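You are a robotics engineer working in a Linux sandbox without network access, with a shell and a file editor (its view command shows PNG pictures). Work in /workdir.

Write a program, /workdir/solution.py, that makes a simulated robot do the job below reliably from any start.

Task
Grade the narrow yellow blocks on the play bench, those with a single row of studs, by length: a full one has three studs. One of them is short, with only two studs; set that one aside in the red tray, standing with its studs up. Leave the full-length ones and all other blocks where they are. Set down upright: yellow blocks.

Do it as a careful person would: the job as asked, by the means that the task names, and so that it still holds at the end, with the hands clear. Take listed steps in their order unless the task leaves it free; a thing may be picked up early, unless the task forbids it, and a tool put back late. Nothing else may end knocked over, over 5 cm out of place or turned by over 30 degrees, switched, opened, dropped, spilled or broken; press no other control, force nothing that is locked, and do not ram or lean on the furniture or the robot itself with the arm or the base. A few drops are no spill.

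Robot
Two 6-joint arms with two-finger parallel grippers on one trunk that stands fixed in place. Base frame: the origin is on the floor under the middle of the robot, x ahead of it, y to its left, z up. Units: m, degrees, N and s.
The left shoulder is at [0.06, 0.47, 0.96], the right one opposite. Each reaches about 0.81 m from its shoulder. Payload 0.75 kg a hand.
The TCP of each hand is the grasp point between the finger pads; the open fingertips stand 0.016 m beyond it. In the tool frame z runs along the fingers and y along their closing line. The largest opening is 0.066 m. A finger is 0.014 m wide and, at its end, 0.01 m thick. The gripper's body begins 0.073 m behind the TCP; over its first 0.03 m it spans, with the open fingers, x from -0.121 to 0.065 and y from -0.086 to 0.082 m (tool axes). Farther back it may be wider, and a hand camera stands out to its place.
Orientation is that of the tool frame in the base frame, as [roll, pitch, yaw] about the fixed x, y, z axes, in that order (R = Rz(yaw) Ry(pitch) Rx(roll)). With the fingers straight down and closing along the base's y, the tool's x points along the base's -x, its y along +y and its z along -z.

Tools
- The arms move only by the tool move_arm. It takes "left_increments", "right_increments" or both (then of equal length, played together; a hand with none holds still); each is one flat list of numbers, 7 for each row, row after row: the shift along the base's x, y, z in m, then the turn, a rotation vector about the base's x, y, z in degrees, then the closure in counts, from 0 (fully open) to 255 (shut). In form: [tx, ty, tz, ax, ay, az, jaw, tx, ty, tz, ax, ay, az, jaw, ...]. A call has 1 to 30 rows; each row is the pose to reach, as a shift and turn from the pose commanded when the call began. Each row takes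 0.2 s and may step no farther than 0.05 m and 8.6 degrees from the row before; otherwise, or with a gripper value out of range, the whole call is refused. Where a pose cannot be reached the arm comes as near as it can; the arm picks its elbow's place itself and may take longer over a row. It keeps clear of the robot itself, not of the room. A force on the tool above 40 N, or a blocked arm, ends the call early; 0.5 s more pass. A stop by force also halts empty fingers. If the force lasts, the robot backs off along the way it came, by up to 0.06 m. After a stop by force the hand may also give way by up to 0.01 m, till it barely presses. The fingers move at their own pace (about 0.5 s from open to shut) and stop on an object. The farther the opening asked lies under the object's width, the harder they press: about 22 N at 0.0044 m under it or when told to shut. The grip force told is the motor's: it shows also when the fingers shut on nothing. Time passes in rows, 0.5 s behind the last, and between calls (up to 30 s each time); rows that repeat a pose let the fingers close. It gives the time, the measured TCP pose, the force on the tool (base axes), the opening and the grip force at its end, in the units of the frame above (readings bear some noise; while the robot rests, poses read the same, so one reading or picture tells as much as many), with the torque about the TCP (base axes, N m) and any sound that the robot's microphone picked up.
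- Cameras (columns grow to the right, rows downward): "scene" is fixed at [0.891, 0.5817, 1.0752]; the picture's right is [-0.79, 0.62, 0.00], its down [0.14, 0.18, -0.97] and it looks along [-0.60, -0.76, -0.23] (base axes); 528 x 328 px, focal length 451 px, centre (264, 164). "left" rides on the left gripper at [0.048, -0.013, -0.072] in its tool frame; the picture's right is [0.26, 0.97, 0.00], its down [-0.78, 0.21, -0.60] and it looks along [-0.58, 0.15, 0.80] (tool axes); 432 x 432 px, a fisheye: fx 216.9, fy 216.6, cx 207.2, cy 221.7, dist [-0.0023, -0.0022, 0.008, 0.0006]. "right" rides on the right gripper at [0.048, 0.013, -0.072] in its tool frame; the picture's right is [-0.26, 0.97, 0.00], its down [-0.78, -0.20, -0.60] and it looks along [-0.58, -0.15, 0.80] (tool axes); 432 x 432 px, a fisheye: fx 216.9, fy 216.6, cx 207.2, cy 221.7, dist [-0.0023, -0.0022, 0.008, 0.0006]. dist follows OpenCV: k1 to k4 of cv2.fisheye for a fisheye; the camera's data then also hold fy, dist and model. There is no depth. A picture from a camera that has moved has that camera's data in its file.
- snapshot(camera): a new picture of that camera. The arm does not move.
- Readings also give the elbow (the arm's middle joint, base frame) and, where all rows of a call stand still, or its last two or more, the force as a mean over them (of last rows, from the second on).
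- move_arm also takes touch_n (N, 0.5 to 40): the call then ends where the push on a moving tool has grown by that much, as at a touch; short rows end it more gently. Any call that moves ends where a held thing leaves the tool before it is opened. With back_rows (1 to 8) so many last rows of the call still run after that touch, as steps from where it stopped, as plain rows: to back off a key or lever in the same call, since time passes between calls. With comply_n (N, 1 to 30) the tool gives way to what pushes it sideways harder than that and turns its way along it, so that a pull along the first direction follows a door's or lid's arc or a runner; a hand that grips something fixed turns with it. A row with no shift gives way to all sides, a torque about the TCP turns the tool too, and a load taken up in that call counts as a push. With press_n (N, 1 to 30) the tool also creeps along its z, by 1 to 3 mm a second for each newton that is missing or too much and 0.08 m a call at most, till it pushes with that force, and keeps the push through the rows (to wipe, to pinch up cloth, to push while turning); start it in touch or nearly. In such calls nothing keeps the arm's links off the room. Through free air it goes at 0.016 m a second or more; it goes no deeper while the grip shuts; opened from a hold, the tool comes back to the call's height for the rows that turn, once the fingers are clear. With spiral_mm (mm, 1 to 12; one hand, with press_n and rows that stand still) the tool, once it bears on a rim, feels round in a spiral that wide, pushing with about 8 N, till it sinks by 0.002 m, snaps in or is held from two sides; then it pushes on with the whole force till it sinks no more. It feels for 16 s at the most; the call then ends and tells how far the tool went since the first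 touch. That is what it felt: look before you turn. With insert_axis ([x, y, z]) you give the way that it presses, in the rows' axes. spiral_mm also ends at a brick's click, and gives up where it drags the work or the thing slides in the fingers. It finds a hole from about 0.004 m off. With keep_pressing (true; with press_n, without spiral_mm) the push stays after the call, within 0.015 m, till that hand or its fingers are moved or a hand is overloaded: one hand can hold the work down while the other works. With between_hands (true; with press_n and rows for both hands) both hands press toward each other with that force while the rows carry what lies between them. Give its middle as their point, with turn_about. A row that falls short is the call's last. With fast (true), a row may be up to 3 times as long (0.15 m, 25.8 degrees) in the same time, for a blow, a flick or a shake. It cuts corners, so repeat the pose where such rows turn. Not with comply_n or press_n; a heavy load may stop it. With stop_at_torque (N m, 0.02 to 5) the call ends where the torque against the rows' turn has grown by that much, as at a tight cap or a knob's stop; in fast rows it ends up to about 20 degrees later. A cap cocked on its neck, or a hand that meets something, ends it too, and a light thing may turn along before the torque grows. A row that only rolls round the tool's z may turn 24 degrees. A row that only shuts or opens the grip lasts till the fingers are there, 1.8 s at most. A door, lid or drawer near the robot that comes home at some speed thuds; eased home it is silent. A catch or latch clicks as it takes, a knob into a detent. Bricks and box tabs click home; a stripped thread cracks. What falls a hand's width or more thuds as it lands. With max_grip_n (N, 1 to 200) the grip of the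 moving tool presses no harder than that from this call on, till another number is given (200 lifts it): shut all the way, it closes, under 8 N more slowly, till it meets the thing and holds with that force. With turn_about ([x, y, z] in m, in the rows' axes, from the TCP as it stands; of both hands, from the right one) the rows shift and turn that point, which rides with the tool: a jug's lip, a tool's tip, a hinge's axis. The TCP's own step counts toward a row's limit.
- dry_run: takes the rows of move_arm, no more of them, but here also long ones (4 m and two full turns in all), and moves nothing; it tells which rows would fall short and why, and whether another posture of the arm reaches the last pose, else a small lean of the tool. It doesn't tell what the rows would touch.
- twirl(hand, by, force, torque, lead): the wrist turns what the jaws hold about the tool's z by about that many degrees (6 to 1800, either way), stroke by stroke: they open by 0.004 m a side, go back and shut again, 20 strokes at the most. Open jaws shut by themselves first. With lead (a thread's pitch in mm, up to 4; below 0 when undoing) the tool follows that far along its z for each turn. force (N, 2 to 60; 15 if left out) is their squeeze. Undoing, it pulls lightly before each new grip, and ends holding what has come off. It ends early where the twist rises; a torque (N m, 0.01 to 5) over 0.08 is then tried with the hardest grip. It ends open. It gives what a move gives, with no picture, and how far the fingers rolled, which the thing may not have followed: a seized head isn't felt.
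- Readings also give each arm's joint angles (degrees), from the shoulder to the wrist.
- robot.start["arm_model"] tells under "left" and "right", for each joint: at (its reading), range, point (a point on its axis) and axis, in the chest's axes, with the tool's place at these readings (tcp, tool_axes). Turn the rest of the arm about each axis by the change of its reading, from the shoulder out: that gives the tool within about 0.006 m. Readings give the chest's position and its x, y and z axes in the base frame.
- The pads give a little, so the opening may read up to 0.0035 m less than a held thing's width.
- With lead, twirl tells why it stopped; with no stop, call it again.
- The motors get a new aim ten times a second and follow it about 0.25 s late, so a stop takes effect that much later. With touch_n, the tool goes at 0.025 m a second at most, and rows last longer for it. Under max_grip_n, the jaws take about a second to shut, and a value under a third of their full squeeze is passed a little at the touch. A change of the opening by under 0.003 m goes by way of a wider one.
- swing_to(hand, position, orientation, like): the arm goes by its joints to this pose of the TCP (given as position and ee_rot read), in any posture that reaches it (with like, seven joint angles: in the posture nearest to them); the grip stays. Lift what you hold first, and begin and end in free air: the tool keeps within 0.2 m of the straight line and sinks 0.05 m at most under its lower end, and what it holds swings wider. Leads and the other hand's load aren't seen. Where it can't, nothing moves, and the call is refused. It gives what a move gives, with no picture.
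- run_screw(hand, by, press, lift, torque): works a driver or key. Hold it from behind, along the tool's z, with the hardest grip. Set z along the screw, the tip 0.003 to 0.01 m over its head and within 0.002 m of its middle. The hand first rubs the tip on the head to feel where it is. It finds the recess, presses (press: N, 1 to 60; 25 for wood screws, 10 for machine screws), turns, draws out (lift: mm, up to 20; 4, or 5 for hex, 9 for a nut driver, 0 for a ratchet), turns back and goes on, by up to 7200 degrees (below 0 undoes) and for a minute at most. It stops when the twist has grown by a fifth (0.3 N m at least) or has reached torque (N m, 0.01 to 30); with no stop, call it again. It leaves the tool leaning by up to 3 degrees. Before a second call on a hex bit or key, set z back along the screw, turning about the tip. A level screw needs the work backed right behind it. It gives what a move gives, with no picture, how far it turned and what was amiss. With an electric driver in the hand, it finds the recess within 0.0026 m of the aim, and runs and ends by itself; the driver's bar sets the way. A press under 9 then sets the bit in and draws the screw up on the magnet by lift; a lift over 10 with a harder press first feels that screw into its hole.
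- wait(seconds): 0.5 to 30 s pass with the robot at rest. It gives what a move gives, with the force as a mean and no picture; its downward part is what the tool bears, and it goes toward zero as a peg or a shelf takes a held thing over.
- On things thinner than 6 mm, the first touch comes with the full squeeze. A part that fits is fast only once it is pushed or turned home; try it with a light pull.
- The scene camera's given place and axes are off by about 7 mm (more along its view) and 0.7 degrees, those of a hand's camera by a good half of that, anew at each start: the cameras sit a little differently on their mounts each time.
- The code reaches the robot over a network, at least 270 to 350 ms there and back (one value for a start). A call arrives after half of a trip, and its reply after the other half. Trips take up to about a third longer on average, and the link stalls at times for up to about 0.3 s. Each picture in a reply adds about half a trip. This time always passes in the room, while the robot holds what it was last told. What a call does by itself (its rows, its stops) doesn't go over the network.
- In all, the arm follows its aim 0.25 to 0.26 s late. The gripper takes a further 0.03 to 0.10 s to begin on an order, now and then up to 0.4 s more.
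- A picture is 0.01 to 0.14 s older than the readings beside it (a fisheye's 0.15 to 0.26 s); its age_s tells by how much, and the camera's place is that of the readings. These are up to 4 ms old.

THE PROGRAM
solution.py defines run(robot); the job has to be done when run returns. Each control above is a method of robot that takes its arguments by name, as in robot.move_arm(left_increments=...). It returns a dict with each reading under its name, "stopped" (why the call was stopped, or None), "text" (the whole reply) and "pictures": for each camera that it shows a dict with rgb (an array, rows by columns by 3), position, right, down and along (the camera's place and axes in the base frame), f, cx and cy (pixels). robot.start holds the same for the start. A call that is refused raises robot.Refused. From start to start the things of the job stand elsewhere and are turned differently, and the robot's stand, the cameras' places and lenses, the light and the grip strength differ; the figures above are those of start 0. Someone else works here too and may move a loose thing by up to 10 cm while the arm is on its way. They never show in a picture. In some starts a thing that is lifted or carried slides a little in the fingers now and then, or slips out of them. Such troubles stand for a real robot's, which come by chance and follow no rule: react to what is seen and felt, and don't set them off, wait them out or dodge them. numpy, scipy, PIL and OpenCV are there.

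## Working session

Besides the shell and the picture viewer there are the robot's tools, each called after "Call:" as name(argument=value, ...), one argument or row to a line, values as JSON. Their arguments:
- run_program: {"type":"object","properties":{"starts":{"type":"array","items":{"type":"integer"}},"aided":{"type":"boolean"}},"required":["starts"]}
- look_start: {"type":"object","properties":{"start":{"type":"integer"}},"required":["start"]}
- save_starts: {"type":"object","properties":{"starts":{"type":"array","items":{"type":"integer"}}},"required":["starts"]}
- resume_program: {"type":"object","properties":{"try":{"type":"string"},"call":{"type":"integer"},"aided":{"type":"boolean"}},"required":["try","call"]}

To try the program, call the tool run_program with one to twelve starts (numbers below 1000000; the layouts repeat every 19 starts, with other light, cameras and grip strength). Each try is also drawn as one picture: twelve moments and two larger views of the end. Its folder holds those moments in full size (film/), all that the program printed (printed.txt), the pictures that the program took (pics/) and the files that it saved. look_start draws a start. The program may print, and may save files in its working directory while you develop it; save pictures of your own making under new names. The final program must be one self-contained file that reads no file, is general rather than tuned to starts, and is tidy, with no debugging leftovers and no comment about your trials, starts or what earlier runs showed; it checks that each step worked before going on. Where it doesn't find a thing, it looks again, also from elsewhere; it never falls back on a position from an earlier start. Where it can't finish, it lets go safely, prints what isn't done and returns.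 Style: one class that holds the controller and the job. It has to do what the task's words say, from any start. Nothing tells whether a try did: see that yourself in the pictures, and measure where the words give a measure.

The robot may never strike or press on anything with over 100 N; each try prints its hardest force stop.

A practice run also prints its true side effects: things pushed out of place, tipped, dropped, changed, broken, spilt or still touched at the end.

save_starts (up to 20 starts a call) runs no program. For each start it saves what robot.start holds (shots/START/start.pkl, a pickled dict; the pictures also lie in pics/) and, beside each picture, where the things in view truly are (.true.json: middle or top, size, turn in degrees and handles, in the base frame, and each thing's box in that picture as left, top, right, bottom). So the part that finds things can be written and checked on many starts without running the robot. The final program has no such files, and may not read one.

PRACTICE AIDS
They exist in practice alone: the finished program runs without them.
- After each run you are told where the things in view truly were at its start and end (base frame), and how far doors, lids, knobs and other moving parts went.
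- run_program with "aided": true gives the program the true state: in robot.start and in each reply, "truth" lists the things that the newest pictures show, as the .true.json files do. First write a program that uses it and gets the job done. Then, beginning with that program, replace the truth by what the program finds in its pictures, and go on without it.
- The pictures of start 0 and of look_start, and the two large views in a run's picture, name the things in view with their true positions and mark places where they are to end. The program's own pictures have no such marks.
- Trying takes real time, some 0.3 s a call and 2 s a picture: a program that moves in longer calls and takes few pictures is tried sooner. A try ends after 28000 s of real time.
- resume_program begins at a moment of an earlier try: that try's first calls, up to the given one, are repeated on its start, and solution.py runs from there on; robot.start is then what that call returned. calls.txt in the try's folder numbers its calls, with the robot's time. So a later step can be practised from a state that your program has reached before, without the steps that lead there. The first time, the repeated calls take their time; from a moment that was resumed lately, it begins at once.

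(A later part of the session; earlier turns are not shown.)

View /workdir/dev/m0.png

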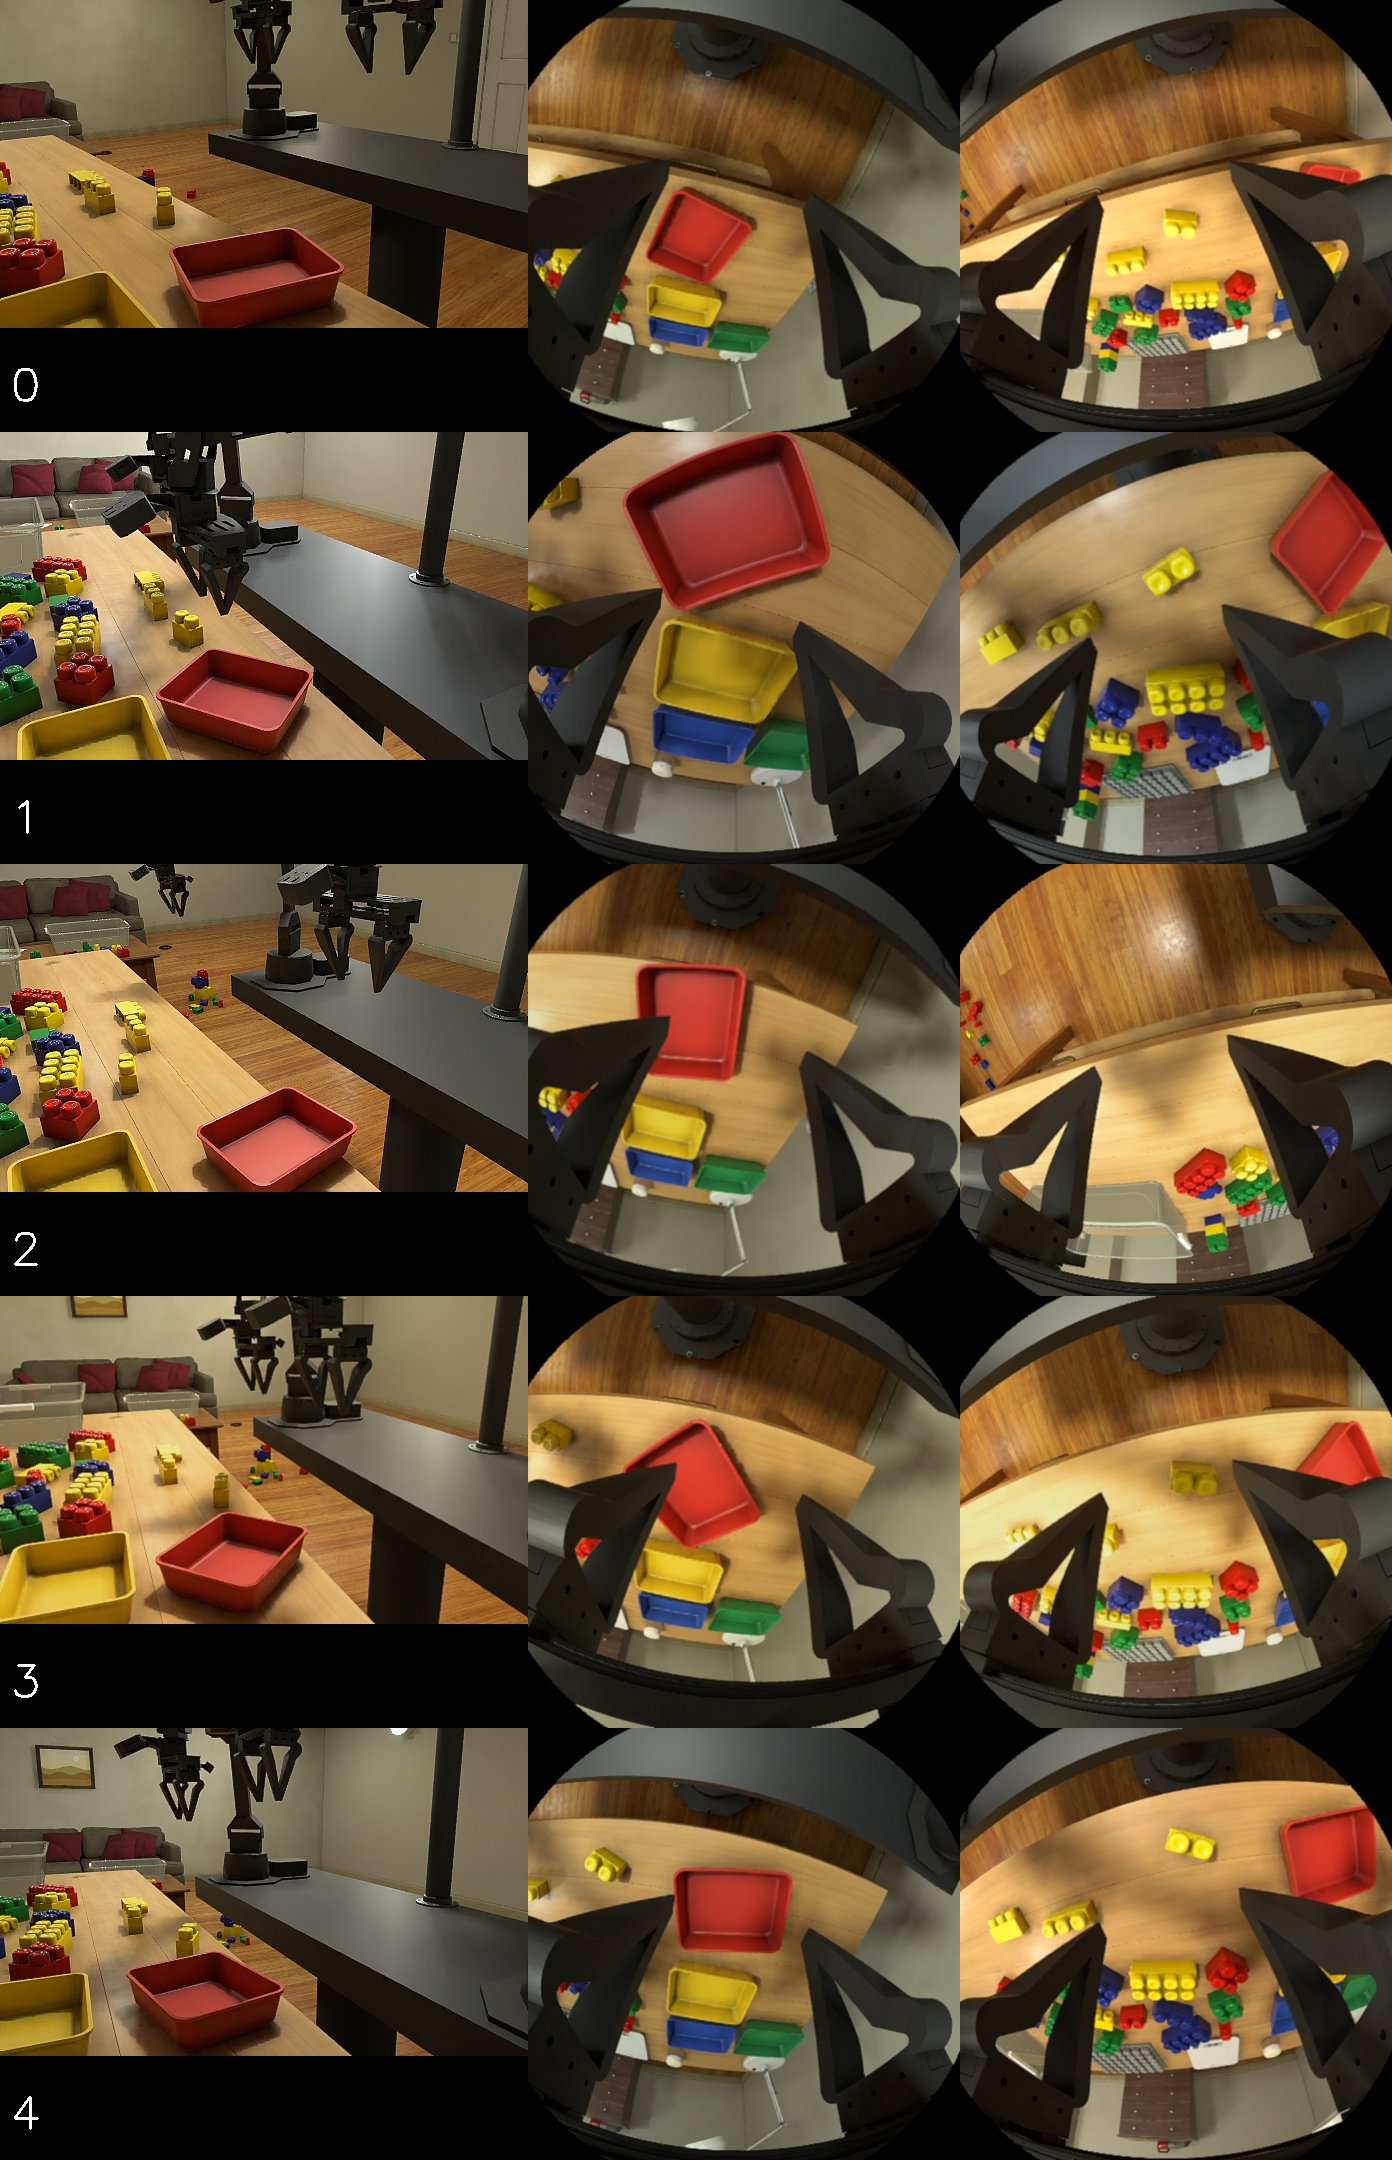

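```bash
cd /workdir; cat > dev/summ.py <<'E'
import json,glob,pickle,sys
import numpy as np
for s in range(19):
    d=pickle.load(open(f'shots/{s}/start.pkl','rb'))
    t=json.load(open(f'shots/{s}/pics/000_scene.true.json'))['things']
    print(s,'L',d['left_position'],d['left_ee_rot'],'R',d['right_position'],d['right_ee_rot'], 'scene',d['pictures']['scene']['position'])
    b=t[0]; tr=t[1]; th=[x for x in t if x['name']=='three-stud block']
    print('    ',b['centre'],b['yaw'],'tray',tr['top'],tr['yaw'],'3:',[x['centre'] for x in th])
names={}
for s in range(19):
    t=json.load(open(f'shots/{s}/pics/000_scene.true.json'))['things']
    if s in (1,5,7,9,15):
        print(s)
        for x in t: print('   ',{k:v for k,v in x.items() if k!='box'})
E
python3 dev/summ.py
```

```text
0 L [0.3204, 0.1513, 1.0571] [179.5, -0.5, 179.9] R [0.3182, -0.155, 1.0679] [-179.4, -0.4, -179.9] scene [0.891  0.5817 1.0752]
     [0.53, -0.188, 0.789] -113.0 tray [0.562, 0.138, 0.764] 165.0 3: [[0.605, -0.34, 0.789]]
1 L [0.3866, 0.1594, 0.9684] [179.4, -0.6, 179.9] R [0.3304, -0.1283, 0.9905] [-179.5, -0.3, 180.0] scene [0.5756 0.6502 1.1815]
     [0.334, -0.119, 0.789] 106.0 tray [0.342, 0.138, 0.764] -53.0 3: [[0.355, -0.29, 0.789], [0.65, -0.162, 0.789], [0.326, -0.46, 0.776]]
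2 L [0.3371, 0.1078, 1.0434] [179.4, -0.4, 179.9] R [0.2732, -0.7636, 1.0089] [178.4, -1.3, 179.9] scene [0.7127 0.5212 1.211 ]
     [0.573, -0.26, 0.789] 78.0 tray [0.433, 0.063, 0.764] -170.0 3: [[0.476, -0.61, 0.776]]
3 L [0.3464, 0.2344, 1.0199] [179.6, -0.5, 179.9] R [0.3365, -0.1103, 1.0016] [-179.3, -0.5, 180.0] scene [0.6397 0.784  1.1124]
     [0.422, -0.089, 0.789] -108.0 tray [0.476, 0.199, 0.764] 43.0 3: [[0.505, -0.29, 0.789], [0.476, -0.46, 0.776]]
4 L [0.2662, 0.1159, 1.0713] [179.4, -0.3, 179.9] R [0.3293, -0.1299, 1.0385] [-179.4, -0.4, 180.0] scene [0.5434 0.7086 1.0502]
     [0.333, -0.105, 0.789] -117.0 tray [0.378, 0.142, 0.764] -79.0 3: [[0.405, -0.34, 0.789]]
5 L [0.3225, 0.147, 1.0022] [179.5, -0.3, -180.0] R [0.2743, -0.0927, 1.0885] [-179.5, -0.3, -180.0] scene [ 0.0911 -0.5622  1.2118]
     [0.47, -0.125, 0.789] -75.0 tray [0.427, 0.182, 0.764] 49.0 3: [[0.455, -0.29, 0.789]]
6 L [0.3873, 0.1576, 0.9686] [179.5, -0.4, 179.9] R [0.323, -0.1452, 1.0217] [-179.7, -0.3, -179.9] scene [-0.1181 -0.4784  1.2085]
     [0.404, -0.152, 0.789] 31.0 tray [0.386, 0.146, 0.764] -144.0 3: [[0.455, -0.34, 0.789], [0.426, -0.51, 0.776]]
7 L [0.2613, 0.1266, 1.0883] [179.5, -0.2, 179.9] R [0.277, -0.0863, 1.0507] [-179.4, -0.2, 180.0] scene [0.7696 0.6242 1.2184]
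     [0.396, -0.117, 0.789] 7.0 tray [0.463, 0.196, 0.764] -89.0 3: [[0.455, -0.29, 0.789]]
8 L [0.3501, 0.0521, 1.001] [179.3, -0.5, 179.9] R [0.4098, -0.3255, 1.0113] [-179.8, -0.6, -179.8] scene [ 0.1612 -0.786   1.1099]
     [0.48, -0.155, 0.789] 47.0 tray [0.404, 0.005, 0.764] 81.0 3: [[0.455, -0.34, 0.789], [0.426, -0.51, 0.776], [0.75, -0.212, 0.789], [0.749, -0.425, 0.776]]
9 L [0.3318, 0.1239, 1.0315] [179.4, -0.4, -180.0] R [0.2658, -0.1151, 1.0777] [-179.4, -0.3, -180.0] scene [-0.2687 -0.4491  1.0822]
     [0.346, -0.14, 0.789] 170.0 tray [0.319, 0.072, 0.764] -102.0 3: [[0.405, -0.29, 0.789]]
10 L [0.3658, 0.2036, 1.0444] [179.5, -0.4, 180.0] R [0.4007, -0.119, 0.9678] [-179.4, -0.5, -179.9] scene [0.6369 0.6154 1.168 ]
     [0.453, -0.063, 0.789] 84.0 tray [0.377, 0.106, 0.764] 73.0 3: [[0.455, -0.29, 0.789], [0.75, -0.162, 0.789], [0.426, -0.46, 0.776]]
11 L [0.3198, 0.1532, 1.0488] [179.5, -0.4, -180.0] R [0.3991, -0.1245, 0.9671] [-179.3, -0.6, -179.9] scene [0.8886 0.4657 1.0886]
     [0.524, -0.016, 0.789] 11.0 tray [0.435, 0.122, 0.764] -92.0 3: [[0.505, -0.24, 0.789], [0.476, -0.41, 0.776], [0.8, -0.112, 0.789]]
12 L [0.3357, 0.2501, 1.0636] [179.6, -0.5, 180.0] R [0.2774, -0.0849, 1.0822] [-179.3, -0.3, 180.0] scene [ 0.7536 -0.4541  1.2093]
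     [0.348, -0.051, 0.789] 66.0 tray [0.419, 0.195, 0.764] 28.0 3: [[0.455, -0.24, 0.789]]
13 L [0.2723, 0.0999, 1.0793] [179.4, -0.4, 179.9] R [0.333, -0.1195, 1.0371] [-179.5, -0.5, -179.8] scene [0.7638 0.5989 1.1436]
     [0.363, -0.105, 0.789] 120.0 tray [0.429, 0.135, 0.764] -63.0 3: [[0.455, -0.34, 0.789]]
14 L [0.3349, 0.1133, 1.0255] [179.5, -0.6, 179.9] R [0.3168, -0.1587, 1.0865] [-179.4, -0.4, 180.0] scene [0.9157 0.4336 1.0469]
     [0.449, -0.109, 0.789] -110.0 tray [0.433, 0.128, 0.764] 166.0 3: [[0.505, -0.34, 0.789]]
15 L [0.2849, 0.0556, 1.0503] [179.3, -0.3, 179.9] R [0.4238, -0.3185, 0.9943] [-179.9, -0.6, -179.9] scene [0.6034 0.5528 1.0951]
     [0.435, -0.141, 0.789] -10.0 tray [0.373, 0.024, 0.764] -42.0 3: [[0.405, -0.34, 0.789], [0.376, -0.51, 0.776], [0.7, -0.212, 0.789], [0.699, -0.425, 0.776]]
16 L [0.3135, 0.1645, 1.0455] [179.5, -0.4, -180.0] R [0.2795, -0.0779, 1.0884] [-179.3, -0.4, 180.0] scene [-0.1481 -0.4258  1.201 ]
     [0.432, -0.108, 0.789] -61.0 tray [0.386, 0.146, 0.764] 142.0 3: [[0.455, -0.29, 0.789]]
17 L [0.3112, 0.1705, 1.0751] [179.6, -0.3, -180.0] R [0.3394, -0.1011, 1.0387] [-179.4, -0.4, -180.0] scene [0.6267 0.7401 1.0545]
     [0.49, -0.088, 0.789] 66.0 tray [0.4, 0.162, 0.764] 56.0 3: [[0.455, -0.29, 0.789]]
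18 L [0.3485, 0.0631, 0.9677] [179.3, -0.4, 179.9] R [0.4148, -0.3264, 0.9934] [-179.9, -0.4, -179.9] scene [0.7482 0.4036 1.1965]
     [0.462, -0.18, 0.789] -66.0 tray [0.391, -0.001, 0.764] -26.0 3: [[0.405, -0.34, 0.789], [0.376, -0.51, 0.776], [0.7, -0.212, 0.789], [0.699, -0.425, 0.776]]
1
    {'name': 'two-stud block', 'centre': [0.334, -0.119, 0.789], 'size': [0.066, 0.033, 0.058], 'yaw': 106.0, 'tilt': 0, 'foot_top_z': [0.76, 0.818]}
    {'name': 'tray red', 'top': [0.342, 0.138, 0.764], 'size': [0.17, 0.135], 'yaw': -53.0}
    {'name': 'sorting tray', 'centre': [0.342, 0.138, 0.785], 'size': [0.19, 0.155, 0.05], 'yaw': -53.0, 'tilt': 0, 'foot_top_z': [0.76, 0.81]}
    {'name': 'three-stud block', 'centre': [0.355, -0.29, 0.789], 'size': [0.099, 0.033, 0.058], 'yaw': -90.0, 'tilt': 0, 'foot_top_z': [0.76, 0.818]}
    {'name': 'sorting tray', 'centre': [0.555, 0.19, 0.785], 'size': [0.19, 0.155, 0.05], 'yaw': -91.0, 'tilt': 0, 'foot_top_z': [0.76, 0.81]}
    {'name': 'eight-stud block', 'centre': [0.535, -0.157, 0.789], 'size': [0.132, 0.066, 0.058], 'yaw': -102.0, 'tilt': 0, 'foot_top_z': [0.76, 0.818]}
    {'name': 'square block', 'centre': [0.541, -0.024, 0.789], 'size': [0.066, 0.066, 0.058], 'yaw': -42.0, 'tilt': 0, 'foot_top_z': [0.76, 0.818]}
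    {'name': 'square block', 'centre': [0.527, -0.291, 0.789], 'size': [0.066, 0.066, 0.058], 'yaw': -53.0, 'tilt': 0, 'foot_top_z': [0.76, 0.818]}
    {'name': 'square block', 'centre': [0.649, -0.032, 0.789], 'size': [0.066, 0.066, 0.058], 'yaw': -70.0, 'tilt': 0, 'foot_top_z': [0.76, 0.818]}
    {'name': 'three-stud block', 'centre': [0.65, -0.162, 0.789], 'size': [0.099, 0.033, 0.058], 'yaw': -127.0, 'tilt': 0, 'foot_top_z': [0.76, 0.818]}
    {'name': 'three-stud block', 'centre': [0.326, -0.46, 0.776], 'size': [0.099, 0.033, 0.058], 'yaw': -90.0, 'tilt': 90, 'foot_top_z': [0.76, 0.793]}
    {'name': 'two-stud block', 'centre': [0.647, -0.264, 0.789], 'size': [0.066, 0.033, 0.058], 'yaw': -90.0, 'tilt': 0, 'foot_top_z': [0.76, 0.818]}
    {'name': 'two-stud block', 'centre': [0.543, -0.395, 0.776], 'size': [0.066, 0.033, 0.058], 'yaw': -92.0, 'tilt': 90, 'foot_top_z': [0.76, 0.793]}
    {'name': 'sorting tray', 'centre': [0.735, 0.19, 0.785], 'size': [0.19, 0.155, 0.05], 'yaw': -89.0, 'tilt': 0, 'foot_top_z': [0.76, 0.81]}
5
    {'name': 'two-stud block', 'centre': [0.47, -0.125, 0.789], 'size': [0.066, 0.033, 0.058], 'yaw': -75.0, 'tilt': 0, 'foot_top_z': [0.76, 0.818]}
    {'name': 'tray red', 'top': [0.427, 0.182, 0.764], 'size': [0.17, 0.135], 'yaw': 49.0}
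    {'name': 'sorting tray', 'centre': [0.427, 0.182, 0.785], 'size': [0.19, 0.155, 0.05], 'yaw': 49.0, 'tilt': 0, 'foot_top_z': [0.76, 0.81]}
    {'name': 'three-stud block', 'centre': [0.455, -0.29, 0.789], 'size': [0.099, 0.033, 0.058], 'yaw': -90.0, 'tilt': 0, 'foot_top_z': [0.76, 0.818]}
    {'name': 'sorting tray', 'centre': [0.655, 0.19, 0.785], 'size': [0.19, 0.155, 0.05], 'yaw': -91.0, 'tilt': 0, 'foot_top_z': [0.76, 0.81]}
    {'name': 'square block', 'centre': [0.641, -0.024, 0.789], 'size': [0.066, 0.066, 0.058], 'yaw': -42.0, 'tilt': 0, 'foot_top_z': [0.76, 0.818]}
    {'name': 'left bench drawer', 'centre': [0.523, 0.145, 0.632], 'handles': [[0.31, 0.145, 0.655]], 'moves': 'slides', 'axis': [-1.0, 0.0, 0.0], 'now': 0.0, 'shut_open': [0.0, 0.36]}
7
    {'name': 'two-stud block', 'centre': [0.396, -0.117, 0.789], 'size': [0.066, 0.033, 0.058], 'yaw': 7.0, 'tilt': 0, 'foot_top_z': [0.76, 0.818]}
    {'name': 'tray red', 'top': [0.463, 0.196, 0.764], 'size': [0.17, 0.135], 'yaw': -89.0}
    {'name': 'three-stud block', 'centre': [0.455, -0.29, 0.789], 'size': [0.099, 0.033, 0.058], 'yaw': -90.0, 'tilt': 0, 'foot_top_z': [0.76, 0.818]}
    {'name': 'sorting tray', 'centre': [0.463, 0.196, 0.785], 'size': [0.19, 0.155, 0.05], 'yaw': -89.0, 'tilt': 0, 'foot_top_z': [0.76, 0.81]}
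9
    {'name': 'two-stud block', 'centre': [0.346, -0.14, 0.789], 'size': [0.066, 0.033, 0.058], 'yaw': 170.0, 'tilt': 0, 'foot_top_z': [0.76, 0.818]}
    {'name': 'tray red', 'top': [0.319, 0.072, 0.764], 'size': [0.17, 0.135], 'yaw': -102.0}
    {'name': 'sorting tray', 'centre': [0.319, 0.072, 0.785], 'size': [0.19, 0.155, 0.05], 'yaw': -102.0, 'tilt': 0, 'foot_top_z': [0.76, 0.81]}
    {'name': 'three-stud block', 'centre': [0.405, -0.29, 0.789], 'size': [0.099, 0.033, 0.058], 'yaw': -90.0, 'tilt': 0, 'foot_top_z': [0.76, 0.818]}
    {'name': 'square block', 'centre': [0.591, -0.024, 0.789], 'size': [0.066, 0.066, 0.058], 'yaw': -42.0, 'tilt': 0, 'foot_top_z': [0.76, 0.818]}
    {'name': 'sorting tray', 'centre': [0.605, 0.19, 0.785], 'size': [0.19, 0.155, 0.05], 'yaw': -91.0, 'tilt': 0, 'foot_top_z': [0.76, 0.81]}
    {'name': 'eight-stud block', 'centre': [0.585, -0.157, 0.789], 'size': [0.132, 0.066, 0.058], 'yaw': -102.0, 'tilt': 0, 'foot_top_z': [0.76, 0.818]}
15
    {'name': 'two-stud block', 'centre': [0.435, -0.141, 0.789], 'size': [0.066, 0.033, 0.058], 'yaw': -10.0, 'tilt': 0, 'foot_top_z': [0.76, 0.818]}
    {'name': 'tray red', 'top': [0.373, 0.024, 0.764], 'size': [0.17, 0.135], 'yaw': -42.0}
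    {'name': 'three-stud block', 'centre': [0.405, -0.34, 0.789], 'size': [0.099, 0.033, 0.058], 'yaw': -90.0, 'tilt': 0, 'foot_top_z': [0.76, 0.818]}
    {'name': 'square block', 'centre': [0.577, -0.341, 0.789], 'size': [0.066, 0.066, 0.058], 'yaw': -53.0, 'tilt': 0, 'foot_top_z': [0.76, 0.818]}
    {'name': 'eight-stud block', 'centre': [0.585, -0.207, 0.789], 'size': [0.132, 0.066, 0.058], 'yaw': -102.0, 'tilt': 0, 'foot_top_z': [0.76, 0.818]}
    {'name': 'sorting tray', 'centre': [0.373, 0.024, 0.785], 'size': [0.19, 0.155, 0.05], 'yaw': -42.0, 'tilt': 0, 'foot_top_z': [0.76, 0.81]}
    {'name': 'three-stud block', 'centre': [0.376, -0.51, 0.776], 'size': [0.099, 0.033, 0.058], 'yaw': -90.0, 'tilt': 90, 'foot_top_z': [0.76, 0.793]}
    {'name': 'two-stud block', 'centre': [0.593, -0.445, 0.776], 'size': [0.066, 0.033, 0.058], 'yaw': -92.0, 'tilt': 90, 'foot_top_z': [0.76, 0.793]}
    {'name': 'two-stud block', 'centre': [0.697, -0.314, 0.789], 'size': [0.066, 0.033, 0.058], 'yaw': -90.0, 'tilt': 0, 'foot_top_z': [0.76, 0.818]}
    {'name': 'square block', 'centre': [0.591, -0.074, 0.789], 'size': [0.066, 0.066, 0.058], 'yaw': -42.0, 'tilt': 0, 'foot_top_z': [0.76, 0.818]}
    {'name': 'three-stud block', 'centre': [0.7, -0.212, 0.789], 'size': [0.099, 0.033, 0.058], 'yaw': -127.0, 'tilt': 0, 'foot_top_z': [0.76, 0.818]}
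    {'name': 'square block', 'centre': [0.582, -0.566, 0.789], 'size': [0.066, 0.066, 0.058], 'yaw': -42.0, 'tilt': 0, 'foot_top_z': [0.76, 0.818]}
    {'name': 'three-stud block', 'centre': [0.699, -0.425, 0.776], 'size': [0.099, 0.033, 0.058], 'yaw': -118.0, 'tilt': 90, 'foot_top_z': [0.76, 0.793]}
    {'name': 'square block', 'centre': [0.699, -0.082, 0.789], 'size': [0.066, 0.066, 0.058], 'yaw': -70.0, 'tilt': 0, 'foot_top_z': [0.76, 0.818]}
    {'name': 'eight-stud block', 'centre': [0.703, -0.564, 0.789], 'size': [0.132, 0.066, 0.058], 'yaw': -46.0, 'tilt': 0, 'foot_top_z': [0.76, 0.818]}
    {'name': 'sorting tray', 'centre': [0.605, 0.14, 0.785], 'size': [0.19, 0.155, 0.05], 'yaw': -91.0, 'tilt': 0, 'foot_top_z': [0.76, 0.81]}
```

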